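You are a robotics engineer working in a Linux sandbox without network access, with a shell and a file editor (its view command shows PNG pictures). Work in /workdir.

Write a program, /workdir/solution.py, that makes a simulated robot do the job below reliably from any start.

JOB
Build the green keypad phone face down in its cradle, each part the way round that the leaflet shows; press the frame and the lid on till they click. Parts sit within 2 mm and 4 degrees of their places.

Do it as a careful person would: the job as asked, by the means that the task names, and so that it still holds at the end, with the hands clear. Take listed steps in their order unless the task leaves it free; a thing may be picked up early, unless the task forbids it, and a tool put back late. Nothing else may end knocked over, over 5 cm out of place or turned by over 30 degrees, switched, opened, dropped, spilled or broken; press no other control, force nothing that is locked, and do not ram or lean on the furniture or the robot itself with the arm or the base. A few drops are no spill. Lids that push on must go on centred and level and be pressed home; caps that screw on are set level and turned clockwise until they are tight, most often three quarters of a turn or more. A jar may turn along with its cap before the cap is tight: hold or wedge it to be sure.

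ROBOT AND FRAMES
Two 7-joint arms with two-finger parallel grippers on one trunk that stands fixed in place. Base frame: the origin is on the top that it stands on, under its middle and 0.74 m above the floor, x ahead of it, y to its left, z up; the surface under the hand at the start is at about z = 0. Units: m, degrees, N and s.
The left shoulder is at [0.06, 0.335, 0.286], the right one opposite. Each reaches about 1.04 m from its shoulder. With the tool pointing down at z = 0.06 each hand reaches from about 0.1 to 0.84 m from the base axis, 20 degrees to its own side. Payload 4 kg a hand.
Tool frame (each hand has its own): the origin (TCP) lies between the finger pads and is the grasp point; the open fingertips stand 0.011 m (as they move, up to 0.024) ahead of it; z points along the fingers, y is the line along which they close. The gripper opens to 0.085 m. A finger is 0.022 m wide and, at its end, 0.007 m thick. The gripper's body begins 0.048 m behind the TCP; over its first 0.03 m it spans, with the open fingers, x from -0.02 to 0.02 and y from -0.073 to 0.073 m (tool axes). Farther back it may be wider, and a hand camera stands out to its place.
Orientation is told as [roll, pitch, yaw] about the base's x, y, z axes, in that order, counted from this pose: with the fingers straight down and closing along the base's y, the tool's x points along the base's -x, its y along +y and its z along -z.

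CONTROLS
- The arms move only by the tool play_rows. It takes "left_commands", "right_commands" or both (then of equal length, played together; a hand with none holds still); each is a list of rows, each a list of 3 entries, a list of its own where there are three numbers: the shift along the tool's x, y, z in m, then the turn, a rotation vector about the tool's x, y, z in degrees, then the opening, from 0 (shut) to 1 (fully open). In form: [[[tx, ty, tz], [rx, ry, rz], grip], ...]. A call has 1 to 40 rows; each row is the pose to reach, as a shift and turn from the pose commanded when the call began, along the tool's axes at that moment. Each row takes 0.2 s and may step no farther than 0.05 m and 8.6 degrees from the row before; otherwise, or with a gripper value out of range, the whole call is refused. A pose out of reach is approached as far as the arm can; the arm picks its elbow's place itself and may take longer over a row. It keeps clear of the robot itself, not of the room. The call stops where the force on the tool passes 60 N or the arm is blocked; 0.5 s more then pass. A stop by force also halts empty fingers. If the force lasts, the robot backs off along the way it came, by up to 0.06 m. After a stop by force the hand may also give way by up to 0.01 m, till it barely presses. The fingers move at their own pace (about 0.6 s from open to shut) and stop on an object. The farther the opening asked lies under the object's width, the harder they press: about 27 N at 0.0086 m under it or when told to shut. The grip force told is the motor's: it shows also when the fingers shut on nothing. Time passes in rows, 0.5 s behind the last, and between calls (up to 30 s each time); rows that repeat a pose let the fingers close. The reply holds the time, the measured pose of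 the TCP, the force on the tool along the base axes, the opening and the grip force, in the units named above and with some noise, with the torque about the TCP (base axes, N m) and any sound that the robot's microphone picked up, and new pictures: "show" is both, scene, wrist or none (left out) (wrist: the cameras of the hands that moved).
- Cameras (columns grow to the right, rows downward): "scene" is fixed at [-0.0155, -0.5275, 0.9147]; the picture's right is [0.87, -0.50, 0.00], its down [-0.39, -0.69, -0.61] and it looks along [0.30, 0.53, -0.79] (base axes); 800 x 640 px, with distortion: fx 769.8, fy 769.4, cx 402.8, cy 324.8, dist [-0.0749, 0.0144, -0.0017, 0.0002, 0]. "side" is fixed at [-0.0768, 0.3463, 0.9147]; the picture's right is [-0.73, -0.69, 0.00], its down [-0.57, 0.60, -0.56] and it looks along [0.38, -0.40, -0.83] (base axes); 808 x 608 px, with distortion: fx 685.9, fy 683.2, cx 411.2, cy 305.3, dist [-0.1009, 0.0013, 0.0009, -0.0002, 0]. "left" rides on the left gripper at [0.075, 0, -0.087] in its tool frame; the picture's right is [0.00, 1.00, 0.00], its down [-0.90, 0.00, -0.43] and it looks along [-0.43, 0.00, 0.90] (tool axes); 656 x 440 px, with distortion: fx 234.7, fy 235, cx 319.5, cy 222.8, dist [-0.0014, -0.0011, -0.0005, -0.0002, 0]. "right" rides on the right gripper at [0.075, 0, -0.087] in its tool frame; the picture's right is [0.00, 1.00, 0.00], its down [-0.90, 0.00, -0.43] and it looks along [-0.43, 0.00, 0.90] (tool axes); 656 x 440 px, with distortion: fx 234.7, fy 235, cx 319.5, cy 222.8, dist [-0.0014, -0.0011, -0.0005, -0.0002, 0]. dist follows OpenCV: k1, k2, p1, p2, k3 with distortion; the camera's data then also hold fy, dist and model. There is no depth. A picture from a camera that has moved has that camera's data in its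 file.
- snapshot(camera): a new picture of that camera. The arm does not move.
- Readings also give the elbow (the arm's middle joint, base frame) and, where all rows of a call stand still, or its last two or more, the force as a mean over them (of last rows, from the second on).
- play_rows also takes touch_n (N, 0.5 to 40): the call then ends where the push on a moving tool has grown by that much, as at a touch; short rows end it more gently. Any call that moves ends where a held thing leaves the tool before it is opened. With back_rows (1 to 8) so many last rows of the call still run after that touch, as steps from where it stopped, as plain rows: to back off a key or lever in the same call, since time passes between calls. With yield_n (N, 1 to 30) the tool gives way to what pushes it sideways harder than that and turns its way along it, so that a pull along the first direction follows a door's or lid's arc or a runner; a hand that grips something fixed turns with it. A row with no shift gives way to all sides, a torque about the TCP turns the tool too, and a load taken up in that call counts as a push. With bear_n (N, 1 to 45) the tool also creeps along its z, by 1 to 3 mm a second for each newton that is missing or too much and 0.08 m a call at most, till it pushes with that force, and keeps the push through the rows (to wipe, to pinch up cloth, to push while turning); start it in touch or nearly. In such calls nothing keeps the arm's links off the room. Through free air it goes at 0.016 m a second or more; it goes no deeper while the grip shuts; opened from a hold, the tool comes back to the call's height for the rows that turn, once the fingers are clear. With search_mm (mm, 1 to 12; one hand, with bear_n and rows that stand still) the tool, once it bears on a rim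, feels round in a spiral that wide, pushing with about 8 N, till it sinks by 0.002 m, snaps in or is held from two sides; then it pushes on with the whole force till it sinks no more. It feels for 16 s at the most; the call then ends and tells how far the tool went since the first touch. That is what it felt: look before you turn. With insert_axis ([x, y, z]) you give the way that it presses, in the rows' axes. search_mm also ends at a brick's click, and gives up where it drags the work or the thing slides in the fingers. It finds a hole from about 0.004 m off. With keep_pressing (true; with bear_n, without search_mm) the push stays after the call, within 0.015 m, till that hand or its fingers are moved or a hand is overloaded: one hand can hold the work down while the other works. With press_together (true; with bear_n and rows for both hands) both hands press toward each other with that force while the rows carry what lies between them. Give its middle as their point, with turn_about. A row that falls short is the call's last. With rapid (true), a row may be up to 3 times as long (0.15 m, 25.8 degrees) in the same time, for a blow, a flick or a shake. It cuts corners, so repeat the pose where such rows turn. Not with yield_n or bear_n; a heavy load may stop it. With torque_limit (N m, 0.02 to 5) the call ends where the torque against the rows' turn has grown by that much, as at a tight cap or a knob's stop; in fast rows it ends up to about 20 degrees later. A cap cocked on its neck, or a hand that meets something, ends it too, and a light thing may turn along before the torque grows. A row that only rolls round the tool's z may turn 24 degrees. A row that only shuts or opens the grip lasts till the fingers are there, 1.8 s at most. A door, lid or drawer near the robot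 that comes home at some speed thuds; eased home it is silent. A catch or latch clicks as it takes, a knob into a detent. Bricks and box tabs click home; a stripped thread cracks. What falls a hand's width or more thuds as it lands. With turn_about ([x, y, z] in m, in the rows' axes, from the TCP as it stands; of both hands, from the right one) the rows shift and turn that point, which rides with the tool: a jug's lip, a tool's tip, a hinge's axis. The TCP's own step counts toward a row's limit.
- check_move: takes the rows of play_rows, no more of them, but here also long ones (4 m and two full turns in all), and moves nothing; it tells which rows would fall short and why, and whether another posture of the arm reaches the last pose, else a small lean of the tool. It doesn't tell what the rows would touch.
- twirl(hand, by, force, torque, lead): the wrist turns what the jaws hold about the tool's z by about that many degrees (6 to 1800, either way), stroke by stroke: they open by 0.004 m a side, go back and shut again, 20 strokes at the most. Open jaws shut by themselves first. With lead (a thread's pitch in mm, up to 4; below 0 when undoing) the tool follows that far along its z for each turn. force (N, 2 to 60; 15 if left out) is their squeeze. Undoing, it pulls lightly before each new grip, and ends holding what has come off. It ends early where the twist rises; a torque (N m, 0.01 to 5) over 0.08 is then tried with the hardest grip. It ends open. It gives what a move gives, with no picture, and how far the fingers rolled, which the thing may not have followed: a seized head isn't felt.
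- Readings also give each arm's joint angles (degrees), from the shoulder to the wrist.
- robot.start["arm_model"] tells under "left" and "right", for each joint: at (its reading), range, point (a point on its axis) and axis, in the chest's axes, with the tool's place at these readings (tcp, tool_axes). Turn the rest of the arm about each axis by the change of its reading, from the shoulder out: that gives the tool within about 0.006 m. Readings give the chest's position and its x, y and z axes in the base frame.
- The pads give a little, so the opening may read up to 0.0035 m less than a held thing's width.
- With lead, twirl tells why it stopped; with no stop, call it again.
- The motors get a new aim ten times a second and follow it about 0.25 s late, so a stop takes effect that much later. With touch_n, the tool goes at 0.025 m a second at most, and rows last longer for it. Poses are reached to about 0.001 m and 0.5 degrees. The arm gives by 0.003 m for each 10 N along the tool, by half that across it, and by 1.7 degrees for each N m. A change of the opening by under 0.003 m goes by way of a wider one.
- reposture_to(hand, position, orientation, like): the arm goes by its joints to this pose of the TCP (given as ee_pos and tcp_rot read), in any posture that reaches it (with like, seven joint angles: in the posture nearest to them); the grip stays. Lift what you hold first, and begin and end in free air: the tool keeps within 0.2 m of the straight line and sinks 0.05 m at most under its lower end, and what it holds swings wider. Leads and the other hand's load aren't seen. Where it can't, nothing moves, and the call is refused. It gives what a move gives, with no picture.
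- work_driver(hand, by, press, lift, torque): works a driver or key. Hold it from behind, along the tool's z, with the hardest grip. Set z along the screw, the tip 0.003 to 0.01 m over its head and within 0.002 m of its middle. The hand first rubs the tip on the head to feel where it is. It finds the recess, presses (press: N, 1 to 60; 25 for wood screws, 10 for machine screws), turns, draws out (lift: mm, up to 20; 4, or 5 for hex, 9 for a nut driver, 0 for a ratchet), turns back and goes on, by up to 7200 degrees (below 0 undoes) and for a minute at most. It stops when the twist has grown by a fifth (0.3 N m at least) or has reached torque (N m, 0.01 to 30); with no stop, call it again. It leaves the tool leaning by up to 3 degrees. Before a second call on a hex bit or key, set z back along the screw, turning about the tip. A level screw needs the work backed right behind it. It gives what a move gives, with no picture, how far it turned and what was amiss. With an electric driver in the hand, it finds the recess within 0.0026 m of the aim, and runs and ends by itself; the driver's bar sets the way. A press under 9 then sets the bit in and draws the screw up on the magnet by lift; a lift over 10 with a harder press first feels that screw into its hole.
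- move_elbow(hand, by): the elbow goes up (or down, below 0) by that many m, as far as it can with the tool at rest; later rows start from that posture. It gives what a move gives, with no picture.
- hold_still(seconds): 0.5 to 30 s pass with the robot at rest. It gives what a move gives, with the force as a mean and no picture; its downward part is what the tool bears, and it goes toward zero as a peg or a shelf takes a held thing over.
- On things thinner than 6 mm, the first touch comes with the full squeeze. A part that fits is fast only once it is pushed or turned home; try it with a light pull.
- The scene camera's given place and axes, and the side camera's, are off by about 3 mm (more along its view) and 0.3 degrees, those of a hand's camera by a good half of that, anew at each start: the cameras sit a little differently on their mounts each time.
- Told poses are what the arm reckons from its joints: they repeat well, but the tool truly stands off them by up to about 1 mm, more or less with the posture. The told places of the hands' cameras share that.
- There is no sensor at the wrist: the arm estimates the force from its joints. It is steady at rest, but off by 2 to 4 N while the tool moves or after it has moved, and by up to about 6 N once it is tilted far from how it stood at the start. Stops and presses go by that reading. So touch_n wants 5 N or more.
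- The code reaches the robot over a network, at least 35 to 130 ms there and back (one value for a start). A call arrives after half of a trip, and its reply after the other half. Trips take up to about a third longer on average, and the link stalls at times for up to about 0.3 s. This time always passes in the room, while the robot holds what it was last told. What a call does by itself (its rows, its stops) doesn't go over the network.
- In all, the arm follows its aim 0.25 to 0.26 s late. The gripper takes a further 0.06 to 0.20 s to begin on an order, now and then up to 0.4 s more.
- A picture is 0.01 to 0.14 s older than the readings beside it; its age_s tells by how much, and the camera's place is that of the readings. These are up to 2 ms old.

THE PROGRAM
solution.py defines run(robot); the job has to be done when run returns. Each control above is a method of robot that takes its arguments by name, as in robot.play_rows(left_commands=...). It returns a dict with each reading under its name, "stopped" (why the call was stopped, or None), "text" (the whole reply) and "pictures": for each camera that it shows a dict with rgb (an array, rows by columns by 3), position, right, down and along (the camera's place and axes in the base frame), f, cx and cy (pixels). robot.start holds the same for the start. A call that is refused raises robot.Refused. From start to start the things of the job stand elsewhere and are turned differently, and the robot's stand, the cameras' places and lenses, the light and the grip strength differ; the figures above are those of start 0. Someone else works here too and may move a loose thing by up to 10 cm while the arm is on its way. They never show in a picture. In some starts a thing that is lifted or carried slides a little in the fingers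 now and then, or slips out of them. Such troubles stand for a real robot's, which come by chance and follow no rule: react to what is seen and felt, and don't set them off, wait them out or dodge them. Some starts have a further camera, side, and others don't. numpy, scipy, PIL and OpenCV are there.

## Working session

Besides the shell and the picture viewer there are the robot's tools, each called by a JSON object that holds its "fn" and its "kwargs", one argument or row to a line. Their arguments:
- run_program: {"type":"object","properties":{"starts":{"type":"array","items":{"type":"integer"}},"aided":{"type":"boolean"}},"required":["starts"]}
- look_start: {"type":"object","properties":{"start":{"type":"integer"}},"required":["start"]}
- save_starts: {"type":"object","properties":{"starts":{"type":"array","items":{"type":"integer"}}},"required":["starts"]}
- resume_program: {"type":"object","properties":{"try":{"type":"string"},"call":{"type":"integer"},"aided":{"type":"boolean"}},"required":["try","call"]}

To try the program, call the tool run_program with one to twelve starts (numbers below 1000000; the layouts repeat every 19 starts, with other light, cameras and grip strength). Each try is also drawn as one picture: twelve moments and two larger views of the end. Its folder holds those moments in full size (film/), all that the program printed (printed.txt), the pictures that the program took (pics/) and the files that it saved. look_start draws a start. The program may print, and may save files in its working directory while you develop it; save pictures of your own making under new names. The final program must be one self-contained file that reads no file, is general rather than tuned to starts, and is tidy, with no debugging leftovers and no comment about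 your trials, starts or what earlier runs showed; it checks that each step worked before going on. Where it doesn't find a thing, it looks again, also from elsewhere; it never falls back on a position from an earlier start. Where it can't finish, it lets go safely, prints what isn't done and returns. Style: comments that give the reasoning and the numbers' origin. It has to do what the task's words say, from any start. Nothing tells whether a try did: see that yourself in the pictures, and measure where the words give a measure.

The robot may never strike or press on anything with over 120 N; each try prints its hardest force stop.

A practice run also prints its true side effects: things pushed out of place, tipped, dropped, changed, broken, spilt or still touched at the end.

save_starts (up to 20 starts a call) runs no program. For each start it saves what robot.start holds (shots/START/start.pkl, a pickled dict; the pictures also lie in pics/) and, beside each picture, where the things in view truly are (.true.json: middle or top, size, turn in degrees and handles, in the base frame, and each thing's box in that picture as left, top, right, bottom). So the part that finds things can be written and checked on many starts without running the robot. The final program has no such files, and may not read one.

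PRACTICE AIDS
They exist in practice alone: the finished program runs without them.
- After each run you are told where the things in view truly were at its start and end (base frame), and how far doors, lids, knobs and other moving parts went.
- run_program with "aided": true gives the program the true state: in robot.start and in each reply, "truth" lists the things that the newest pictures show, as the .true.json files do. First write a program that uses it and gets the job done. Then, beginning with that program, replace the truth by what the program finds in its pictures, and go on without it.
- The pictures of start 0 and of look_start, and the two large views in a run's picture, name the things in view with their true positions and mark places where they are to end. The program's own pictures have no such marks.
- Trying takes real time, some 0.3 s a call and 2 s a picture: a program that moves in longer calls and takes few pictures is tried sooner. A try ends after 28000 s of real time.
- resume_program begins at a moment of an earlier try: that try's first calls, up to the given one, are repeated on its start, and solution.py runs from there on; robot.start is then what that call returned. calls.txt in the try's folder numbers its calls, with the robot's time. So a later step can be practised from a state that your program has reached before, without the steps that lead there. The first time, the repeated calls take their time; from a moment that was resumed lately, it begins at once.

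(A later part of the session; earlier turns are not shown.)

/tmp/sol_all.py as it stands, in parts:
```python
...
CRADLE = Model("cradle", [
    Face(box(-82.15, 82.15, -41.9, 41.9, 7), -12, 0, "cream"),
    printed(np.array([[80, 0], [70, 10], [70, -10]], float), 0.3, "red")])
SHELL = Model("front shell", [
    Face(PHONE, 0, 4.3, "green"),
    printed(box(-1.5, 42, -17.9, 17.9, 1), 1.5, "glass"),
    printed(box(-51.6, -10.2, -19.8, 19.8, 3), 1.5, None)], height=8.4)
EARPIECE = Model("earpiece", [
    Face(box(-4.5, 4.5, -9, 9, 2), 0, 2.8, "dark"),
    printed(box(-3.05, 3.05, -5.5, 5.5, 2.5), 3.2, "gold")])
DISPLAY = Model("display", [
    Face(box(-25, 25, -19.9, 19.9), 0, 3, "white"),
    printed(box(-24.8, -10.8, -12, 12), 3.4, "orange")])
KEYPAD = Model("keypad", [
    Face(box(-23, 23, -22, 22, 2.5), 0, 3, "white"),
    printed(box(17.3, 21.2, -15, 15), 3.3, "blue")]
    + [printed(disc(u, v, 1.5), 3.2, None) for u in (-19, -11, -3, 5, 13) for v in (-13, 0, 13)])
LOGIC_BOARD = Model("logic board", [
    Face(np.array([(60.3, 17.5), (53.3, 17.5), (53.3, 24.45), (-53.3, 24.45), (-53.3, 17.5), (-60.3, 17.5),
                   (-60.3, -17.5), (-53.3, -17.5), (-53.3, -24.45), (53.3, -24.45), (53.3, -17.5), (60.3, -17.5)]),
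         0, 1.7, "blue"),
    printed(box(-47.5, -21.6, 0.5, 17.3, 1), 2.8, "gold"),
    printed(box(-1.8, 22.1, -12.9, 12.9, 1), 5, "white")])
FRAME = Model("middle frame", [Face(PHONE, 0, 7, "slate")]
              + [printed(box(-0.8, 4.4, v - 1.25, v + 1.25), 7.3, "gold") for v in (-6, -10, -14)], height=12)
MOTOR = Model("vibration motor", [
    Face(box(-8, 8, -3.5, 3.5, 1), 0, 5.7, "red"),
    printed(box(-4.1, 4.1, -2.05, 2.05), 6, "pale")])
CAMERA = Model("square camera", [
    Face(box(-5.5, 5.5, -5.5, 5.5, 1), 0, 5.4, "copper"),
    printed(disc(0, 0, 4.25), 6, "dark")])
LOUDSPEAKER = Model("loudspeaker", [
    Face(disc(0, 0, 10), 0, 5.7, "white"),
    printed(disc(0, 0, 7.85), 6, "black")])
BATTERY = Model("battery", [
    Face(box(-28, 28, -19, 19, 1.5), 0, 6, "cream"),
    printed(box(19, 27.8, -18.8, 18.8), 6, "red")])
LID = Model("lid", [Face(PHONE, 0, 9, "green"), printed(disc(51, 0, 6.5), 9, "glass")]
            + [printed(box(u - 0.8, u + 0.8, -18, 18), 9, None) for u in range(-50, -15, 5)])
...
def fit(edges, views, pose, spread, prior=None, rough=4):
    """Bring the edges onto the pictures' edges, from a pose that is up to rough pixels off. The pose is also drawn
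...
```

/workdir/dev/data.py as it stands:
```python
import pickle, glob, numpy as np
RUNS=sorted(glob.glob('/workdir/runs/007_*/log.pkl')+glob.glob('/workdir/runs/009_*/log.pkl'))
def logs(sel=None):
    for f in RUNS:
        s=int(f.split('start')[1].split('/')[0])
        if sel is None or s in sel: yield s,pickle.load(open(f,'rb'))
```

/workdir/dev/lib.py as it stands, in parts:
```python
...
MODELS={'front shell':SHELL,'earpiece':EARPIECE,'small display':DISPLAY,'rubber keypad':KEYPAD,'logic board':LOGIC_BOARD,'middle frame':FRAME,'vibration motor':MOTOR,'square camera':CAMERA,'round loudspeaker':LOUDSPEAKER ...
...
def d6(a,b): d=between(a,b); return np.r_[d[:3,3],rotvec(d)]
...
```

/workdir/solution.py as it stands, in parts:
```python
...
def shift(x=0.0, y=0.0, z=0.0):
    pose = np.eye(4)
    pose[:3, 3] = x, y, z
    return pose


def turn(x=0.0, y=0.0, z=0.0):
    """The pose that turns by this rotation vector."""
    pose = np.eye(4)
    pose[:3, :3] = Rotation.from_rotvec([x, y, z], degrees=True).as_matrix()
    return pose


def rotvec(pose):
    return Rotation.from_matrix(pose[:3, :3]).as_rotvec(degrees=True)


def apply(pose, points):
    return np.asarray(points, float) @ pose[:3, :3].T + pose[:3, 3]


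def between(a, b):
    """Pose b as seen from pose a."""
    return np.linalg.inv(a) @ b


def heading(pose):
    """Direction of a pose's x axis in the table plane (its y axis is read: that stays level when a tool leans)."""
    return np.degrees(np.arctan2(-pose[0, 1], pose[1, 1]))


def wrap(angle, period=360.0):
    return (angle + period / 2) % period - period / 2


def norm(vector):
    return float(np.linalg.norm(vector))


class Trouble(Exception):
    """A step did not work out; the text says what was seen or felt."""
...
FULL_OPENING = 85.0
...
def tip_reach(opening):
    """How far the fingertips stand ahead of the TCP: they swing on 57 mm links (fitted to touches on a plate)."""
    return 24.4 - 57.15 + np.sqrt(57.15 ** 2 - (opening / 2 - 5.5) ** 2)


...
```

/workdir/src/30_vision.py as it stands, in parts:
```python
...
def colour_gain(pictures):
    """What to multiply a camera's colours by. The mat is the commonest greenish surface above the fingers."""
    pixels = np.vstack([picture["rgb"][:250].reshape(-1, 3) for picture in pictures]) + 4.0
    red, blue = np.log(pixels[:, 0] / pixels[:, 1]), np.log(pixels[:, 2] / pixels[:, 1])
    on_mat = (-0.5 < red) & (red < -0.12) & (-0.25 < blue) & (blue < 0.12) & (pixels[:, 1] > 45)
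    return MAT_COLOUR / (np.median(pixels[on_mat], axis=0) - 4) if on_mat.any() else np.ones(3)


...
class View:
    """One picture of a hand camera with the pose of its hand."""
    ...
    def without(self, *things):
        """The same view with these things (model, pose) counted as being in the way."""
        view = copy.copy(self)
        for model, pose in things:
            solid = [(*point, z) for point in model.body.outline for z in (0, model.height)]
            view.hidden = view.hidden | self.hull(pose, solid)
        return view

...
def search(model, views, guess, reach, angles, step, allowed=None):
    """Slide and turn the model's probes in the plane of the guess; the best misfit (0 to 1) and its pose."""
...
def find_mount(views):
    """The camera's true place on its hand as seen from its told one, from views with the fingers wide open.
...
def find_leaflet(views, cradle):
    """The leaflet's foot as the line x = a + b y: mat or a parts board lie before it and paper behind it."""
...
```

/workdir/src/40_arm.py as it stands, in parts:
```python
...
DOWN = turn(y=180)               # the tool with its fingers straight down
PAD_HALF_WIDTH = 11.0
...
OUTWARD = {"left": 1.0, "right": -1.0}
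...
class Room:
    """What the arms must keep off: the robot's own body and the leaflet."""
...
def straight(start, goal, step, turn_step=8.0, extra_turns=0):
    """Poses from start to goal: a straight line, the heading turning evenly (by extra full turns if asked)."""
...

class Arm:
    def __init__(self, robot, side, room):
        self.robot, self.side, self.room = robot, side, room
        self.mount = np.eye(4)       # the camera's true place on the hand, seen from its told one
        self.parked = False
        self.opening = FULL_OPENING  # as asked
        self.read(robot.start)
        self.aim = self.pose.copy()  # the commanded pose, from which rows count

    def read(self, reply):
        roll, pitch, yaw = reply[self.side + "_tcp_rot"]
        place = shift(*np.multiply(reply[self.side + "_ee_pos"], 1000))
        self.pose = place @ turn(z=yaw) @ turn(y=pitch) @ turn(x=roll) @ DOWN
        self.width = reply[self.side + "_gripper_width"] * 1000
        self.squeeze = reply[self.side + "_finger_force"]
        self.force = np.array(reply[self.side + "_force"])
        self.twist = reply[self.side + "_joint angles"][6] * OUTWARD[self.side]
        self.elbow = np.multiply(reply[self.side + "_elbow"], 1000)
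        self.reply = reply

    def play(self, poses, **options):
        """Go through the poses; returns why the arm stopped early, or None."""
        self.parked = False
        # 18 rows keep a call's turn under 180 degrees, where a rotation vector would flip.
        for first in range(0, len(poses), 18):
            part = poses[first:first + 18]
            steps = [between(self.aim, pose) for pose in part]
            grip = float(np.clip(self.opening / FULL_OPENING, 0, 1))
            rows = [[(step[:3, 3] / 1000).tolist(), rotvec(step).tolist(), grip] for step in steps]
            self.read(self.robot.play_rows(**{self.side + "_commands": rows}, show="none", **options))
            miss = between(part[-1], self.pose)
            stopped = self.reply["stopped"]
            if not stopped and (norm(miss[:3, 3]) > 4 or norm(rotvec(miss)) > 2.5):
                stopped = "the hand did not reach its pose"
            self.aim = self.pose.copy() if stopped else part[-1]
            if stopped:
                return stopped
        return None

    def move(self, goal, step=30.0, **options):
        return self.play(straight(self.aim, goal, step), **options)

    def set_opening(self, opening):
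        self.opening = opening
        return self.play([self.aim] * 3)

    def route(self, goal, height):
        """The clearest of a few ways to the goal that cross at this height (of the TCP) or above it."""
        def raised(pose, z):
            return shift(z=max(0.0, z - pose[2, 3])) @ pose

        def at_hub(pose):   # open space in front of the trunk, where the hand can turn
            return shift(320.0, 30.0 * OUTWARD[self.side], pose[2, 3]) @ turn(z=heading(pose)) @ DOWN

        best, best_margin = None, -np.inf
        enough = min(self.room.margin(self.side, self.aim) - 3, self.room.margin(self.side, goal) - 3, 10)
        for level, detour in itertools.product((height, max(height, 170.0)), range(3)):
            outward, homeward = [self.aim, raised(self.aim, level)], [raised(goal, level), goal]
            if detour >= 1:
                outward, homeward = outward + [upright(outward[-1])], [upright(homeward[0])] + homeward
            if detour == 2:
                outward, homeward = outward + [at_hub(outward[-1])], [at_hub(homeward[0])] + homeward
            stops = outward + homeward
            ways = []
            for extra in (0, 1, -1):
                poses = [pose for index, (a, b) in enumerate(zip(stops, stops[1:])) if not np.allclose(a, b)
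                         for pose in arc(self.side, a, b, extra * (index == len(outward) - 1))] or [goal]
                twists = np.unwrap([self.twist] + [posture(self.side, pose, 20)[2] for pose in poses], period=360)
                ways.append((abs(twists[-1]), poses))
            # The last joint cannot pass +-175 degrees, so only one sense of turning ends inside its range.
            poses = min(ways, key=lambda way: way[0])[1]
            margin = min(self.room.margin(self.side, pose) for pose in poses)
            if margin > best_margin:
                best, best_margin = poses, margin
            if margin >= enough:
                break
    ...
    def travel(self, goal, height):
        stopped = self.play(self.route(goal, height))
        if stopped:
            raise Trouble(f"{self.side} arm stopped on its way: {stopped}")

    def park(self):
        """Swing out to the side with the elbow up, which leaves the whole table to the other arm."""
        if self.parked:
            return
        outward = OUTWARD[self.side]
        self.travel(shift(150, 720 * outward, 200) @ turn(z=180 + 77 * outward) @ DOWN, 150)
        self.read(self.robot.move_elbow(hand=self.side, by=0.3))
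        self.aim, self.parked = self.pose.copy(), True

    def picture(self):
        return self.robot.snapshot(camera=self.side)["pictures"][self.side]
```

```bash
cd /workdir; python - <<'EOF'
s=open('src/40_arm.py').read()
a=s.index('class Arm:'); b=s.index('    def route(')
s=s[:a]+'''class Arm:
    def __init__(self, robot, side, room):
        self.robot, self.side, self.room = robot, side, room
        self.mount, self.gain = np.eye(4), None   # the camera's true place and its colour balance, once measured
        self.parked = False
        self.opening = FULL_OPENING               # as asked
        self.read(robot.start)
        self.aim = self.pose.copy()               # the commanded pose, from which rows count

    def read(self, reply):
        roll, pitch, yaw = reply[self.side + "_tcp_rot"]
        place = shift(*np.multiply(reply[self.side + "_ee_pos"], 1000))
        self.pose = place @ turn(z=yaw) @ turn(y=pitch) @ turn(x=roll) @ DOWN
        self.width = reply[self.side + "_gripper_width"] * 1000
        self.squeeze = reply[self.side + "_finger_force"]
        self.force = np.array(reply[self.side + "_force"])
        self.joints = reply[self.side + "_joint angles"]
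        self.reply = reply

    def send(self, poses, **options):
        grip = float(np.clip(self.opening / FULL_OPENING, 0, 1))
        steps = [between(self.aim, pose) for pose in poses]
        rows = [[(step[:3, 3] / 1000).tolist(), rotvec(step).tolist(), grip] for step in steps]
        self.read(self.robot.play_rows(**{self.side + "_commands": rows}, show="none", **options))
        self.aim = self.pose.copy() if self.reply["stopped"] or "bear_n" in options else poses[-1]
        return self.reply["stopped"]

    def lags(self):
        miss = between(self.aim, self.pose)
        return norm(miss[:3, 3]) > 4 or norm(rotvec(miss)) > 2.5

    def play(self, poses, **options):
        """Go through the poses; returns why the arm stopped early, or None."""
        self.parked = False
        # 18 rows keep a call's turn under 180 degrees, where a rotation vector would flip.
        for first in range(0, len(poses), 18):
            stopped = self.send(poses[first:first + 18], **options)
            if not stopped and self.lags():   # after a fast swing the arm may still be catching up
                stopped = self.send([self.aim] * 3)
            if not stopped and self.lags():
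                self.aim, stopped = self.pose.copy(), "the hand did not reach its pose"
            if stopped:
                return stopped
        return None

    def move(self, goal, step=30.0, **options):
        return self.play(straight(self.aim, goal, step), **options)

    def rise(self, height, step=10.0):
        return self.move(shift(z=height) @ self.aim, step)

    def settle(self, goal, tolerance=0.35):
        """Come down onto a pose until it is met closely. The joints stick, so the hand lands some 0.3 mm off and
        ignores small corrections: it has to lift and land anew."""
        for _ in range(5):
            over = shift(z=3) @ goal
            stopped = self.play(straight(self.aim, over, 10) + [over, goal, goal])
            miss = self.pose[:3, 3] - goal[:3, 3]
            if stopped or norm(miss * (1, 1, 0.7)) < tolerance:
                break
            self.aim = shift(*miss / 2) @ self.aim   # part of a miss comes back each time
        return stopped

    def set_opening(self, opening):
        self.opening = opening
        return self.play([self.aim] * 2)

'''+s[b:]
s=s.replace("np.unwrap([self.twist] + [","np.unwrap([twist] + [").replace("""        best, best_margin = None, -np.inf
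        enough""","""        best, best_margin = None, -np.inf
        twist = self.joints[6] * OUTWARD[self.side]
        enough""")
a=s.index('    def park(')
s=s[:a]+'''    def park(self):
        """Swing out to the side with the elbow up, which leaves the whole table to the other arm."""
        if self.parked:
            return
        outward = OUTWARD[self.side]
        self.travel(shift(150, 720 * outward, 200) @ turn(z=180 + 77 * outward) @ DOWN, 150)
        if self.joints[1] < 0:   # with the shoulder bent over backward its first joint would soon meet its end
            self.read(self.robot.reposture_to(hand=self.side, position=self.reply[self.side + "_ee_pos"],
                                              orientation=self.reply[self.side + "_tcp_rot"],
                                              like=[-77, 20, 0, 104, 0, 57, 0]))
        self.read(self.robot.move_elbow(hand=self.side, by=0.3))
        self.aim, self.parked = self.pose.copy(), True

    def snapshot(self):
        """A picture with the pose and the opening that it was taken at."""
        return self.robot.snapshot(camera=self.side)["pictures"][self.side], self.pose, self.width

    def look(self):
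        return View(*self.snapshot(), self.mount, self.gain)

    def calibrate(self, snapshots):
        """Colour balance and mount of the camera, from pictures of the mat with the fingers wide open."""
        self.gain = colour_gain([picture for picture, _, _ in snapshots])
        self.mount = find_mount([View(*snapshot, np.eye(4), self.gain) for snapshot in snapshots])
'''
open('src/40_arm.py','w').write(s)
EOF
grep -h "^park" runs/009_start*/printed.txt | head -12
cat > src/50_task.py <<'EOF'


# ------------------------------------------------------------------ the leaflet's steps

# base: what the part sits in; seat: where, in the base's frame; rim: how far the guides round the seat stand over it;
# tips: the height of the fingertips over the part's underside; spots: where along u it may be gripped, best first;
# symmetry: the turn after which it looks and fits the same.
Step = collections.namedtuple("Step", "part base seat rim tips spots symmetry")
STEPS = [
    Step(SHELL, CRADLE, (0, 0, 0), 4.0, 1.0, (0, 15, -15), 360),
    Step(EARPIECE, SHELL, (53.5, 0, 1.5), 3.0, 0.8, (-5,), 180),
    Step(DISPLAY, SHELL, (20, 0, 1.5), 3.0, 0.8, (0,), 360),
    Step(KEYPAD, SHELL, (-31, 0, 1.5), 3.0, 0.8, (0,), 360),
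    Step(LOGIC_BOARD, SHELL, (0, 0, 4.6), 4.0, -0.6, (0, 15, -15), 360),
    Step(FRAME, SHELL, (0, 0, 4.3), 5.0, 2.0, (0, 18, -18), 360),
    Step(MOTOR, FRAME, (26, -15, 7), 2.0, 2.6, (0,), 180),
    Step(CAMERA, FRAME, (50, 0, 7), 2.0, 2.6, (0,), 90),
    Step(LOUDSPEAKER, FRAME, (26, 8, 7), 2.0, 2.6, (0,), 0),
    Step(BATTERY, FRAME, (-22.3, 0, 7), 3.0, 2.0, (0,), 360),
    Step(LID, FRAME, (0, 0, 7), 7.0, 3.0, (0, 18, -18), 360)]

MAT_LEVEL, BOARD_LEVEL, STAND_LEVEL, CRADLE_LEVEL = 0.0, 8.0, 15.0, 12.0
LOOK_HEIGHT = 35.0    # over a grip, for the close pictures
CARRY_HEIGHT = 48.0   # of fingertips and load: the finished phone, the tallest thing on the way, is 33 mm high
FAIR_MISFIT = 0.4

# turned: by how much the part's frame is turned within its symmetry; hold: the tool in that frame.
Grip = collections.namedtuple("Grip", "arm turned hold")


def level(pose, z=None):
    """The pose laid flat, at its own height or another."""
    return shift(pose[0, 3], pose[1, 3], pose[2, 3] if z is None else z) @ turn(z=heading(pose))


def holding(step, spot, lean, flip):
    """The tool in a part's frame: closing across v, leaning about that line, its camera toward +u or -u."""
    tool = turn(y=lean) @ turn(z=flip) @ DOWN
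    # A leaning pad touches the part in a triangle at its lower corner; the triangle's middle goes to the spot.
    lower, reach = -np.sign(round(tool[2, 0], 6)), tip_reach(step.part.width)
    inset = (step.part.body.top - step.tips) / (3 * abs(np.tan(np.radians(lean))) + 1e-6)
    contact, corner = apply(tool, [(lower * max(PAD_HALF_WIDTH - inset, 0), 0, reach),
                                   (lower * PAD_HALF_WIDTH, 0, reach)])
    return shift(spot - contact[0], 0, step.tips - corner[2]) @ tool


def angles_for(step, span=360):
    span = min(span, step.symmetry)
    return np.arange(-span / 2, span / 2 + 0.1, 7.5 if step.part.small else 4)


def covers(model, pose, points, margin):
    local = apply(np.linalg.inv(pose), points)
    return (abs(local[..., 0]) < model.length / 2 + margin) & (abs(local[..., 1]) < model.width / 2 + margin)


class Job:
    def __init__(self, robot):
        self.room = Room()
        self.arms = {side: Arm(robot, side, self.room) for side in OUTWARD}
        self.working = None
        self.cradle = None                       # as last seen
        self.built = {CRADLE: np.eye(4)}         # what is in place, in the cradle's frame
        self.lying = {}                          # the loose parts, as last seen
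        self.mistaken = collections.defaultdict(list)   # spots where a close look showed something else

    def use(self, arm):
        for other in self.arms.values():
            if other is not arm:
                other.park()
        self.working = arm

    # ---- finding

    def sweep(self, arm, offset):
        """Pictures of this arm's half of the table, 130 mm apart so that each spot is clear of the fingers in one.
        The hand is rolled toward the trunk to take in the space beside it."""
        self.use(arm)
        outward, snapshots = OUTWARD[arm.side], []
        arm.opening = FULL_OPENING
        for y in {"left": (360, 230, 100), "right": (-480, -350, -220, -90)}[arm.side]:
            arm.travel(shift(340, y - offset * outward, 125) @ turn(y=10) @ turn(z=90 * outward) @ DOWN, 125)
            snapshots.append(arm.snapshot())
        if arm.gain is None:
            arm.calibrate(snapshots)
        return [View(*snapshot, arm.mount, arm.gain) for snapshot in snapshots]

    def survey(self, offset=0.0, levels=None):
        """Look over the table and note where the cradle, the leaflet and the loose parts are."""
        arms = sorted(self.arms.values(), key=lambda arm: (arm is not self.working, arm.side == "left"))
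        views = [view for arm in arms for view in self.sweep(arm, offset)]
        if self.cradle is None:
            misfit, cradle = search(CRADLE, views, shift(300, 0, CRADLE_LEVEL), 240, np.arange(-180, 180, 4), 3.0)
            if misfit > FAIR_MISFIT:
                raise Trouble("the cradle is not to be seen")
            self.cradle = cradle
            self.room.leaflet_foot = find_leaflet(views, cradle)[1:]
        self.lying = {}
        # Large parts first: they are the surer finds, and their details must not pass for small parts.
        for step in sorted(STEPS, key=lambda step: (step.part is LID, -step.part.length)):
            part = step.part
            if part in self.built:
                continue
            heights = levels or [3.0 if part in (FRAME, LID) else STAND_LEVEL]
            misfit, pose = min((search(part, group, shift(270, y, z), reach, angles_for(step),
                                       1.25 if part.small else 2.5, self.free_for(part))
                                for group, y, reach in [([view], view.camera[1, 3], 260) for view in views]
                                + [(views, -60, 480)] * (not part.small) for z in heights), key=lambda find: find[0])
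            if misfit < FAIR_MISFIT:
                self.lying[part] = pose

    def free_for(self, part):
        """Where this part can be: before the leaflet, short of the neighbouring workplaces, not within another part."""
        def allowed(points):
            x, y = points[..., 0], points[..., 1]
            a, b = self.room.leaflet_foot
            free = (0 < x) & (x < a + b * y) & (-570 < y) & (y < 450)
            for other, pose in self.lying.items():
                if other is not part:
                    free &= ~covers(other, pose, points, 0)
            for pose in self.mistaken[part]:
                free &= ~covers(part, pose, points, 2)
            return free
        return allowed

    def measure(self, step, views, guess, reach, span):
        """The part's pose in close views, or None if it is not there."""
        part = step.part
        levels = sorted({round(guess[2, 3]), 0, 4, 8, 12, 15, 19})
        misfit, pose = min((search(part, views, level(guess, z), reach, angles_for(step, span),
                                   0.7 if part.small else 1.5, self.free_for(part)) for z in levels),
                           key=lambda find: find[0])
        tilt = 0.3 if part.small else 4.0
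        pose, support = fit(part.edges, views, pose, (5, 5, 5, tilt, tilt, 5 if step.symmetry else 0.01),
                            rough=4 if part.small else 8)
        self.note("measure", part, views, pose, misfit, support)
        return pose if misfit < FAIR_MISFIT and support > 0.55 else None

    def sight_cradle(self, view, *in_the_way):
        """Renew the cradle's pose from this view. The arm's reckoning is off by a millimetre or two, differently in
        each posture; that drops out when the cradle and the part are taken from the same picture."""
        clear = view.without(*in_the_way, *[(part, self.cradle @ pose) for part, pose in self.built.items()
                                            if part is not CRADLE])
        for start in (self.cradle, None):
            if start is None:
                start = search(CRADLE, [clear], level(self.cradle, CRADLE_LEVEL), 12, np.arange(-4, 5), 1.0)[1]
            pose, support = fit(CRADLE.edges, [clear], start, (4, 4, 2, 0.25, 0.25, 2),
                                level(self.cradle, CRADLE_LEVEL), rough=7)
            self.note("cradle", CRADLE, [clear], pose, 0, support)
            if support > 0.75:
                self.cradle = pose
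                return
        raise Trouble("the cradle does not show clearly")

    def note(self, *args):
        pass

    def seat(self, step):
        return self.cradle @ self.built[step.base] @ shift(*step.seat)

    # ---- picking

    def plan(self, step, pose, goal):
        """The best grip that the arm can take at the part's pose and bring to the goal, or None."""
        plans = []
        turns = np.arange(0, 360, step.symmetry or 30)
        for turned in turns:
            start = pose @ turn(z=turned)
            for arm, spot, flip in itertools.product(self.arms.values(), step.spots, (180, 0)):
                for lean in (0, 10, -10, 20, -20, 30, -30, 40, -40):
                    hold = holding(step, spot, lean, flip)
                    margin = min(self.room.margin(arm.side, shift(z=z) @ place @ hold)
                                 for place in (start, goal) for z in (0, LOOK_HEIGHT))
                    if margin > 0:
                        # Upright fingers hold best, and the camera sees best from the upper side of a lean.
                        cost = (abs(lean) * (2 if step.part.height < 6.5 else 1) + 15 * (hold[2, 0] < -0.1)
                                + abs(spot - step.spots[0]) / 2 + 3 * (flip == 0) + 3 * max(0, 12 - margin)
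                                + 4 * (arm is not self.working) + abs(wrap(heading(start) - heading(goal))) / 10)
                        plans.append((cost, Grip(arm, turned, hold)))
                    if margin > 12 and lean == 0:
                        break
        return min(plans, key=lambda plan: plan[0])[1] if plans else None

    def approach(self, step):
        """Bring a hand over the part and measure it from two sides; returns the grip and the part's pose."""
        part = step.part
        for attempt in range(8):
            if part not in self.lying:
                self.survey(65.0 * (attempt % 2), (MAT_LEVEL, BOARD_LEVEL, STAND_LEVEL, 21.0))
                if part not in self.lying:
                    continue
            grip = self.plan(step, self.lying[part], self.seat(step))
            if grip is None:
                raise Trouble(f"neither arm can take the {part.name} where it lies")
            arm, guess = grip.arm, self.lying[part] @ turn(z=grip.turned)
            self.use(arm)
            arm.opening = FULL_OPENING
            over = shift(z=LOOK_HEIGHT) @ guess @ grip.hold
            beside = max((over @ shift(y=y) for y in (50, -50)), key=lambda pose: self.room.margin(arm.side, pose))
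            views = []
            for stop in (beside, over):
                arm.travel(stop, CARRY_HEIGHT + 25 if stop is beside else 0)
                views.append(arm.look())
            pose = self.measure(step, views, guess, 16, 45)
            if pose is None:   # someone may have moved it by up to 100 mm
                pose = self.measure(step, views[1:], guess, 110, 360)
                if pose is None:
                    self.mistaken[part].append(self.lying.pop(part))
                    continue
            elif norm(between(guess, pose)[:2, 3]) < 10 and abs(wrap(heading(pose) - heading(guess))) < 15:
                self.lying[part] = pose
                return grip, pose
            self.lying[part] = pose
        raise Trouble(f"the {part.name} is not to be found")

    def see_held(self, step, view, held, rough=4):
        """The held part in the tool's frame and how well it shows there. The pads fix its v, roll and yaw."""
        part = step.part
        spread = (3, 0.4, 0.3, 0.3, 0.3 if part.small else 2.0, 1.0 if step.symmetry else 0.01)
        pose, support = fit(part.edges, [view], view.tool @ held, spread, rough=rough)
        self.note("held", part, [view], pose, 0, support)
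        return between(view.tool, pose), support

    def pick(self, step):
        """Take the part up; returns the arm and the part's pose in its tool frame."""
        part = step.part
        grip, pose = self.approach(step)
        arm = grip.arm
        arm.opening = min(part.width + 12, FULL_OPENING)
        arm.move(shift(z=part.height + 4) @ pose @ grip.hold, 12)
        view = arm.look()
        pose, support = fit(part.edges, [view], pose, (2, 2, 0.3, 0.3, 0.3, 1 if step.symmetry else 0.01), rough=3)
        self.note("last", part, [view], pose, 0, support)
        if support < 0.55:
            raise Trouble(f"the {part.name} is no longer under the hand")
        goal = pose @ grip.hold
        if arm.move(goal, 2.5, touch_n=7):
            raise Trouble(f"the fingers met something on the way down to the {part.name}")
        if abs(arm.pose[2, 3] - goal[2, 3]) > 0.35:
            arm.settle(goal, 0.5)
        # 4 mm under the width squeezes with about 12 N: enough to square the part up, and gentle on thin ones.
        arm.set_opening(part.width - 4)
        self.note("closed", part, [], pose, arm.width, arm.squeeze)
        if abs(arm.width - part.width + 1) > 2.2:
            raise Trouble(f"the fingers closed to {arm.width:.1f} mm on the {part.name}")
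        # Closing centres the part and squares it to the pads; its height and its place along the pads stay.
        held = between(arm.pose, pose)
        held = shift(held[0, 3], 0, held[2, 3]) @ np.linalg.inv(grip.hold) @ shift(*grip.hold[:3, 3]) @ np.eye(4)
        del self.lying[part]
        arm.rise(12, 4)
        held, support = self.see_held(step, arm.look(), held)
        if support < 0.5:
            raise Trouble(f"the {part.name} did not come up with the fingers")
        return arm, held

    # ---- placing

    def place(self, step, arm, held):
        part = step.part
        lowest = max(tip_reach(part.width), held[2, 3])
        arm.travel(shift(z=step.rim + 10) @ self.seat(step) @ np.linalg.inv(held), CARRY_HEIGHT + lowest)
        for height in (step.rim + 3, step.rim + 0.8):
            view = arm.look()
            held, support = self.see_held(step, view, held)
            if support < 0.5:
                raise Trouble(f"the {part.name} is no longer seen in the fingers")
            self.sight_cradle(view, (part, view.tool @ held))
            goal = self.seat(step) @ np.linalg.inv(held)
            if height < step.rim + 1:
                arm.settle(shift(z=height) @ goal)
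            else:
                arm.move(shift(z=height) @ goal, 5)
        # The arm gives 0.3 mm a newton, so the aim has to go 2 mm past a contact for it to be felt.
        self.note("over", part, [], arm.pose @ held, 0, 0)
        touched = arm.move(shift(z=-4) @ goal, 1.0, touch_n=6)
        self.note("down", part, [], arm.pose @ held, arm.pose[2, 3] - goal[2, 3], bool(touched))
        arm.set_opening(part.width + 3)
        arm.rise(part.height + 5, 3)
        arm.opening = FULL_OPENING
        arm.rise(10)

    def inspect(self, step, arm):
        """How the part lies on its seat: its pose in the cradle's frame."""
        part, view = step.part, arm.look()
        self.sight_cradle(view, (part, self.seat(step)))
        tilt = 0.1 if part.small else 1.0
        pose, support = fit(part.edges, [view], self.seat(step),
                            (3, 3, 0.1 if part.small else 1.0, tilt, tilt, 5 if step.symmetry else 0.01))
        self.note("seated", part, [view], pose, 0, support)
        return between(self.cradle, pose)

    def press(self, step, arm):
        part = step.part
        arm.opening = 0.0
        top = self.seat(step) @ shift(-12 if part is FRAME else 0, 0, part.body.top)
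        tool = top @ turn(z=heading(between(top, arm.pose))) @ DOWN @ shift(z=-tip_reach(0))
        arm.travel(shift(z=12) @ tool, 0)
        arm.move(shift(z=-4) @ tool, 1.5, touch_n=6)
        self.note("touch", part, [], arm.pose, arm.pose[2, 3] - tool[2, 3], 0)
        for force in (15, 30, 44):
            arm.play([arm.aim] * 8, bear_n=force)
            self.note("press", part, [], arm.pose, arm.pose[2, 3] - tool[2, 3], force)
            if "click" in arm.reply["text"]:
                break
        arm.rise(20)
        arm.opening = FULL_OPENING
        arm.rise(10)

    def assemble(self):
        self.survey()
        for step in STEPS:
            arm, held = self.pick(step)
            self.place(step, arm, held)
            pose = self.inspect(step, arm)
            if step.part in (FRAME, LID):
                self.press(step, arm)
                pose = self.inspect(step, arm)
            self.built[step.part] = level(pose, (self.built[step.base] @ shift(*step.seat))[2, 3])


def run(robot):
    job = Job(robot)
    try:
        job.assemble()
    except Trouble as trouble:
        print("Not done:", trouble)
EOF
cat > dev/hook.py <<'EOF'


# ---- development logging
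import pickle, time, traceback
np.set_printoptions(precision=2, suppress=True, linewidth=200)
_N={'front shell':SHELL,'earpiece':EARPIECE,'small display':DISPLAY,'rubber keypad':KEYPAD,'logic board':LOGIC_BOARD,'middle frame':FRAME,'vibration motor':MOTOR,'square camera':CAMERA,'round loudspeaker':LOUDSPEAKER,'slim battery':BATTERY,'battery lid':LID}
_L=[]; _T={}; _V=[]
class _R:
    def __init__(s,r): s._r=r; s.start=r.start; s.Refused=r.Refused; s.n=0; s.t=0
    def __getattr__(s,k):
        f=getattr(s._r,k)
        def g(**kw):
            r=f(**kw); s.n+=1
            for t in r.get('truth',[]) or []: _T[t['name']]=dict(t,call=s.n)
            s.t=r.get('t',s.t)
            if k!='snapshot': _L.append(dict(kind='call',n=s.n,f=k,kw=kw,reply={a:b for a,b in r.items() if a not in('pictures','truth')}))
            return r
        return g
_vi=View.__init__
def _init(self,*a):
    _vi(self,*a); self.id=len(_V); _V.append(a+(dict(_T),))
View.__init__=_init
def _note(job,tag,part,views,pose,a,b):
    arm=job.working
    _L.append(dict(kind='note',tag=tag,part=part.name,views=[v.id for v in views],pose=np.copy(pose),a=a,b=b,n=_rob.n,t=_rob.t,truth=dict(_T),side=arm.side,tool=arm.pose.copy(),aim=arm.aim.copy(),cradle=None if job.cradle is None else job.cradle.copy(),built={k.name:v.copy() for k,v in job.built.items()},lying={k.name:v.copy() for k,v in job.lying.items()},force=arm.force,width=arm.width))
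Job.note=_note
_run=run
def run(robot):
    global _rob
    _rob=_R(robot)
    for t in robot.start.get('truth',[]) or []: _T[t['name']]=t
    try: _run(_rob)
    except Exception: print(traceback.format_exc()[-900:])
    print('calls',_rob.n,'t',_rob.t)
    pickle.dump((_L,_V),open('log.pkl','wb'))
EOF
cat > mk.sh <<'EOF'
#!/bin/sh
cd /workdir; if [ "$1" = final ]; then cat src/*.py > solution.py; else cat src/*.py dev/hook.py > solution.py; fi; python -c "import ast;ast.parse(open('solution.py').read())"; wc -l solution.py
EOF
chmod +x mk.sh; ./mk.sh
```

```text
park [-62.7, 19.5, 19.4, 104.8, -7.7, 57.0, 8.2] 
park [-87.3, 20.2, -13.4, 103.8, 5.5, 56.9, -5.4] 
park [-53.8, 20.4, 31.0, 105.3, -12.3, 57.4, 13.0] 
park [-79.2, 19.7, -2.6, 104.2, 0.5, 56.3, -0.2] 
park [-92.8, 20.8, -20.6, 103.7, 8.3, 57.0, -7.8] 
park [-57.4, 19.9, 26.1, 105.1, -10.1, 57.3, 10.8] 
park [-68.5, 19.0, 11.1, 104.7, -4.2, 56.7, 4.5] 
park [-70.7, 19.1, 8.7, 104.5, -3.7, 56.6, 4.1] 
park [-68.7, 19.2, 11.2, 104.6, -4.4, 56.8, 4.8] 
park [-54.8, 20.3, 29.8, 105.2, -12.0, 57.6, 12.6] 
park [-60.3, 19.5, 22.3, 105.2, -8.7, 56.9, 9.1] 
park [-57.8, 19.9, 25.7, 105.2, -10.1, 57.1, 10.7] 
1053 solution.py
```

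{"fn": "run_program", "kwargs": {
  "starts": [0,5],
  "aided": true
}}

```text
start 0: the program ran to its end; ended at 53 s after 29 calls; force stops 0; side effects: kp shell is still touched; picture: runs/010_start0/film.png
truly, at the start (base frame, m): front shell middle [0.342, 0.24, 0.019], turned -83.0 degrees; rubber keypad middle [0.218, 0.224, 0.017], turned -83.0 degrees; small display middle [0.23, 0.13, 0.017], turned -83.0 degrees; earpiece middle [0.262, -0.206, 0.017], turned -93.0 degrees; logic board middle [0.354, 0.146, 0.017], turned -83.0 degrees; round loudspeaker middle [0.307, -0.208, 0.018], turned -93.0 degrees; square camera middle [0.303, -0.264, 0.018], turned -93.0 degrees; vibration motor middle [0.259, -0.262, 0.018], turned -93.0 degrees; slim battery middle [0.286, -0.145, 0.018], turned -93.0 degrees; middle frame middle [0.179, -0.001, 0.006], turned -51.0 degrees; battery lid middle [0.428, -0.349, 0.009], turned -139.0 degrees; keypad phone leaflet middle [0.611, 0.026, 0.133], turned -90.0 degrees; rear parts board middle [0.362, -0.208, 0.008], turned -93.0 degrees; front parts board middle [0.303, 0.187, 0.008], turned -83.0 degrees; red scrap tray middle [0.31, 0.445, 0.011], turned -90.0 degrees; camera leaflet middle [0.609, 0.6, 0.133], turned -90.0 degrees
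truly, at the end (base frame, m): front shell middle [0.343, 0.234, 0.024], turned -83.0 degrees; rubber keypad middle [0.218, 0.224, 0.017], turned -83.0 degrees; small display middle [0.23, 0.13, 0.017], turned -83.0 degrees; earpiece middle [0.262, -0.206, 0.017], turned -93.0 degrees; logic board middle [0.354, 0.146, 0.017], turned -83.0 degrees; round loudspeaker middle [0.307, -0.208, 0.018], turned -93.0 degrees; square camera middle [0.303, -0.264, 0.018], turned -93.0 degrees; vibration motor middle [0.259, -0.262, 0.018], turned -93.0 degrees; slim battery middle [0.286, -0.145, 0.018], turned -93.0 degrees; middle frame middle [0.179, -0.001, 0.006], turned -51.0 degrees; battery lid middle [0.428, -0.349, 0.009], turned -139.0 degrees; front parts board middle [0.303, 0.187, 0.008], turned -83.0 degrees; black rubber pad middle [0.14, -0.715, 0.018], turned -90.0 degrees; pink phone body middle [0.24, -0.715, 0.019], turned -90.0 degrees; red scrap tray middle [0.31, 0.445, 0.011], turned -90.0 degrees; phone parts board middle [0.24, -0.715, 0.008], turned -90.0 degrees
Not done: the fingers closed to 50.4 mm on the front shell
calls 29 t 52.6

start 5: the program ran to its end; ended at 84 s after 56 calls; force stops 0; side effects: none; picture: runs/010_start5/film.png
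truly, at the start (base frame, m): front shell middle [0.302, 0.251, 0.019], turned -75.0 degrees; rubber keypad middle [0.182, 0.218, 0.017], turned -75.0 degrees; small display middle [0.206, 0.128, 0.017], turned -75.0 degrees; earpiece middle [0.223, -0.184, 0.017], turned -93.0 degrees; logic board middle [0.327, 0.16, 0.017], turned -75.0 degrees; round loudspeaker middle [0.268, -0.186, 0.018], turned -93.0 degrees; square camera middle [0.265, -0.242, 0.018], turned -93.0 degrees; vibration motor middle [0.22, -0.24, 0.018], turned -93.0 degrees; slim battery middle [0.247, -0.123, 0.018], turned -93.0 degrees; middle frame middle [0.339, -0.149, 0.014], turned -175.0 degrees; battery lid middle [0.192, -0.332, 0.004], turned -91.0 degrees; keypad phone leaflet middle [0.613, -0.115, 0.133], turned -88.0 degrees; rear parts board middle [0.323, -0.186, 0.008], turned -93.0 degrees; front parts board middle [0.271, 0.194, 0.008], turned -75.0 degrees; red scrap tray middle [0.31, 0.445, 0.011], turned -90.0 degrees
truly, at the end (base frame, m): front shell middle [0.35, -0.02, 0.016], turned -90.0 degrees; rubber keypad middle [0.182, 0.218, 0.017], turned -75.0 degrees; small display middle [0.206, 0.128, 0.017], turned -75.0 degrees; earpiece middle [0.224, -0.189, 0.024], turned -102.0 degrees; logic board middle [0.327, 0.16, 0.017], turned -75.0 degrees; round loudspeaker middle [0.268, -0.186, 0.018], turned -93.0 degrees; square camera middle [0.265, -0.242, 0.018], turned -93.0 degrees; vibration motor middle [0.22, -0.24, 0.018], turned -93.0 degrees; slim battery middle [0.247, -0.123, 0.018], turned -93.0 degrees; middle frame middle [0.339, -0.149, 0.014], turned -175.0 degrees; battery lid middle [0.192, -0.332, 0.004], turned -91.0 degrees; rear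 parts board middle [0.323, -0.186, 0.008], turned -93.0 degrees; black rubber pad middle [0.14, -0.715, 0.018], turned -90.0 degrees; pink phone body middle [0.24, -0.715, 0.019], turned -90.0 degrees; phone parts board middle [0.24, -0.715, 0.008], turned -90.0 degrees; white phone screen middle [0.34, -0.715, 0.016], turned -90.0 degrees
Not done: the fingers closed to 14.4 mm on the earpiece
calls 56 t 84.0
```

```bash
cd /workdir; cat > dev/rep.py <<'EOF'
from lib import *
BY={m.name:n for n,m in MODELS.items()}
def load(run):
    return pickle.load(open(glob.glob('/workdir/runs/%s*/log.pkl'%run)[0],'rb'))
def tp(t): return shift(*np.array(t['centre'][:2])*1000,t['foot_top_z'][0]*1000)@turn(z=t['yaw']+90)
def view(V,i): return View(*V[i][:5])
if __name__=='__main__':
  for run in sys.argv[1].split(','):
    L,V=load(run); print('==',run)
    for e in L:
        if e['kind']=='note' and (len(sys.argv)<3 or any(a in e['part'] or a==e['tag'] for a in sys.argv[2:])):
            n=BY.get(e['part']); t=e['truth'].get(n); s=''
            if t: T=tp(t); s='vs truth %s top %.1f'%(d6(T,e['pose']),t['foot_top_z'][1]*1000)
            else: s=np.r_[e['pose'][:3,3],rotvec(e['pose'])]
            if e['tag']=='held': s+=' in tool %s'%between(e['tool'],e['pose'])[:3,3]
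            print(e['n'],e['side'][0],'%-7s'%e['tag'],e['part'][-8:],'%.2f %.2f'%(e['a'],e['b']),s)
        elif e['kind']=='call' and len(sys.argv)<3 and (e['reply']['stopped'] or 'sound' in e['reply']['text']): print(e['n'],'   stop:',str(e['reply']['stopped'])[:80],[l for l in e['reply']['text'].split('\n') if 'sound' in l])
EOF
python dev/rep.py 010_start0,010_start5; tail -5 runs/010_start5/calls.txt | cut -c1-250; python - <<'EOF'
import sys; sys.path.insert(0,'/workdir/dev')
from rep import *
L,V=load('010_start5'); print([e for e in L if e['kind']=='call'][-1]['reply']['text']); print(L[-1]['truth']['earpiece'], L[-1]['truth']['front shell'])
EOF
```

```text
== 010_start0
25 l measure nt shell 0.04 0.88 vs truth [ 1.66  0.81  1.57 -0.95 -0.2   0.24] top 24.0
27 l last    nt shell 0.00 0.91 vs truth [ 0.6   0.88  1.16 -0.89 -0.22  0.26] top 24.0
29 l closed  nt shell 50.40 0.00 vs truth [ 0.34  6.96  5.16 -0.89 -0.22  0.26] top 38.0
== 010_start5
25 l measure nt shell 0.03 0.92 vs truth [ 1.59 -1.41  0.32  0.43  0.45 -0.01] top 24.0
27 l last    nt shell 0.00 0.95 vs truth [ 1.25 -1.61  0.35  0.39  0.49  0.03] top 24.0
32 l closed  nt shell 54.00 12.90 vs truth [0.8  0.58 0.35 0.39 0.49 0.03] top 27.0
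34 l held    nt shell 0.00 0.78 vs truth [ 1.46 -1.52  0.65  0.39 -0.3  -0.16] top 39.0 in tool [-0.67  2.02 19.73]
36 l held    nt shell 0.00 0.77 vs truth [ 1.64 -1.32  1.18 -0.24  0.37  0.03] top 36.0 in tool [-0.46  1.12 19.33]
36 l cradle  cradle 0.00 0.94 [350.   -20.65  11.49   0.04   0.07  -0.03]
38 l held    nt shell 0.00 0.76 vs truth [ 1.65 -1.81  1.23 -0.1   0.48 -0.02] top 28.0 in tool [-0.55  1.77 19.18]
38 l cradle  cradle 0.00 0.92 [349.89 -21.22  11.65   0.01   0.04  -0.06]
42 l over    nt shell 0.00 0.00 vs truth [ 0.88 -1.28  1.31  0.3   0.38 -0.02] top 27.0
43    stop: stopped in row 7 (left hand): the force on the tool changed by as much as was as []
43 l down    nt shell 1.97 1.00 vs truth [ 1.28 -1.58  1.61  0.3   0.38 -0.02] top 24.0
47 l cradle  cradle 0.00 0.97 [350.11 -21.05  11.46   0.08  -0.04  -0.05]
47 l seated  nt shell 0.00 0.90 vs truth [ 2.08 -0.93 -0.16  0.5  -0.22 -0.1 ] top 21.0
51 l measure earpiece 0.22 0.93 vs truth [ 0.85 -0.63 -0.53  0.04 -0.01 -0.26] top 18.0
53 l last    earpiece 0.00 0.91 vs truth [ 0.48 -0.76 -0.69  0.06 -0.02 -0.11] top 18.0
56 l closed  earpiece 14.40 0.00 vs truth [-1.42  4.01 -0.69  0.06 -0.02  8.89] top 33.0
52 79.9 s play_rows
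53 80.0 s snapshot
54 81.2 s play_rows
55 82.6 s play_rows
56 84.0 s play_rows
t: 84.0
left_ee_pos: [0.2183, -0.1844, 0.0392]
left_tcp_rot: [0.0, 0.3, 177.1]
left_force: [0.0, 0.2, 0.7]
left_mean force: [-0.03, 0.34, 0.72]
left_moment: [-0.13, -0.03, -0.08]
left_gripper_width: 0.0144
left_finger_force: 0.0
left_joint angles: [76.9, 47.9, 6.8, 86.5, -6.6, 46.0, -64.9]
left_elbow: [0.136, 0.027, 0.5681]
right_ee_pos: [0.1509, -0.7191, 0.2002]
right_tcp_rot: [0.1, -0.2, 103.1]
right_force: [0.9, 0.8, 0.0]
right_mean force: [0.88, 0.86, 0.11]
right_moment: [-0.03, 0.02, -0.08]
right_gripper_width: 0.0853
right_finger_force: 0.1
right_joint angles: [-73.1, 19.1, 5.1, 104.4, -1.9, 56.7, 2.1]
right_elbow: [0.095, -0.4638, 0.6829]
left joints allow a turn about the tool's z of: [290.0, -140.0]
chest position: [-0.0001, 0.0, 0.286]
chest axes: [[1.0, 0.0, 0.0], [0.0, 1.0, 0.0], [0.0, 0.0, 1.0]]
{'name': 'earpiece', 'centre': [0.224, -0.189, 0.024], 'size': [0.018, 0.009, 0.003], 'yaw': -102.0, 'tilt': 90, 'foot_top_z': [0.015, 0.033], 'call': 56} {'name': 'front shell', 'centre': [0.35, -0.02, 0.016], 'size': [0.054, 0.126, 0.008], 'yaw': -90.0, 'tilt': 0, 'foot_top_z': [0.012, 0.021], 'call': 56}
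```

View /workdir/runs/010_start5/film.png

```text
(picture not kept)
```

```bash
cd /workdir; cat > dev/e1.py <<'EOF'

def _assemble(self):
    self.survey(); BY={m:n for n,m in _N.items()}
    for step in STEPS[:5]:
        part=step.part; grip,pose=self.approach(step); arm=grip.arm; w=part.width; out=[]
        for name,tips,seq in (('deep',-2.0,[[w-4]]),('ramp0',0.0,[list(np.arange(w+11,w-3.1,-1.0))]),('step0',0.0,[[w+3],[w-0.5],[w-4]]),('ramp.8',0.8,[list(np.arange(w+11,w-3.1,-1.0))]),('step.8',0.8,[[w+3],[w-0.5],[w-4]]),('direct0',0.0,[[w-4]]),('direct.8',0.8,[[w-1.5]])):
            hold=shift(z=tips-step.tips)@grip.hold
            arm.opening=w+12; arm.move(shift(z=part.height+6)@pose@hold,12)
            pose,sup=fit(part.edges,[arm.look()],pose,(2,2,0.1,0.1,0.1,2),rough=4)
            goal=pose@hold; arm.settle(goal,0.5); s=''
            for call in seq:
                rows=[[[0,0,0],[0,0,0],float(o/85)] for o in call+call[-1:]]; t0=arm.reply['t']
                arm.read(arm.robot.play_rows(**{arm.side+'_commands':rows},show='none')); arm.opening=call[-1]
                s+=' %.1f/%.0fN'%(arm.width-w,arm.squeeze)
            dt=arm.reply['t']-t0
            arm.rise(5,2); t=_T[BY[part]]
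            out.append('%s%s %.1fs tilt %s'%(name,s,dt,t.get('tilt')))
            if arm.squeeze<2 or t.get('tilt',0)>8: arm.set_opening(w+12); break
            arm.move(goal,2); arm.set_opening(w+12)
        print(part.name,' | '.join(out)); arm.rise(30); self.lying.pop(part)
Job.assemble=_assemble
EOF
cat src/*.py dev/hook.py dev/e1.py > solution.py
```

```text
(no output)
```

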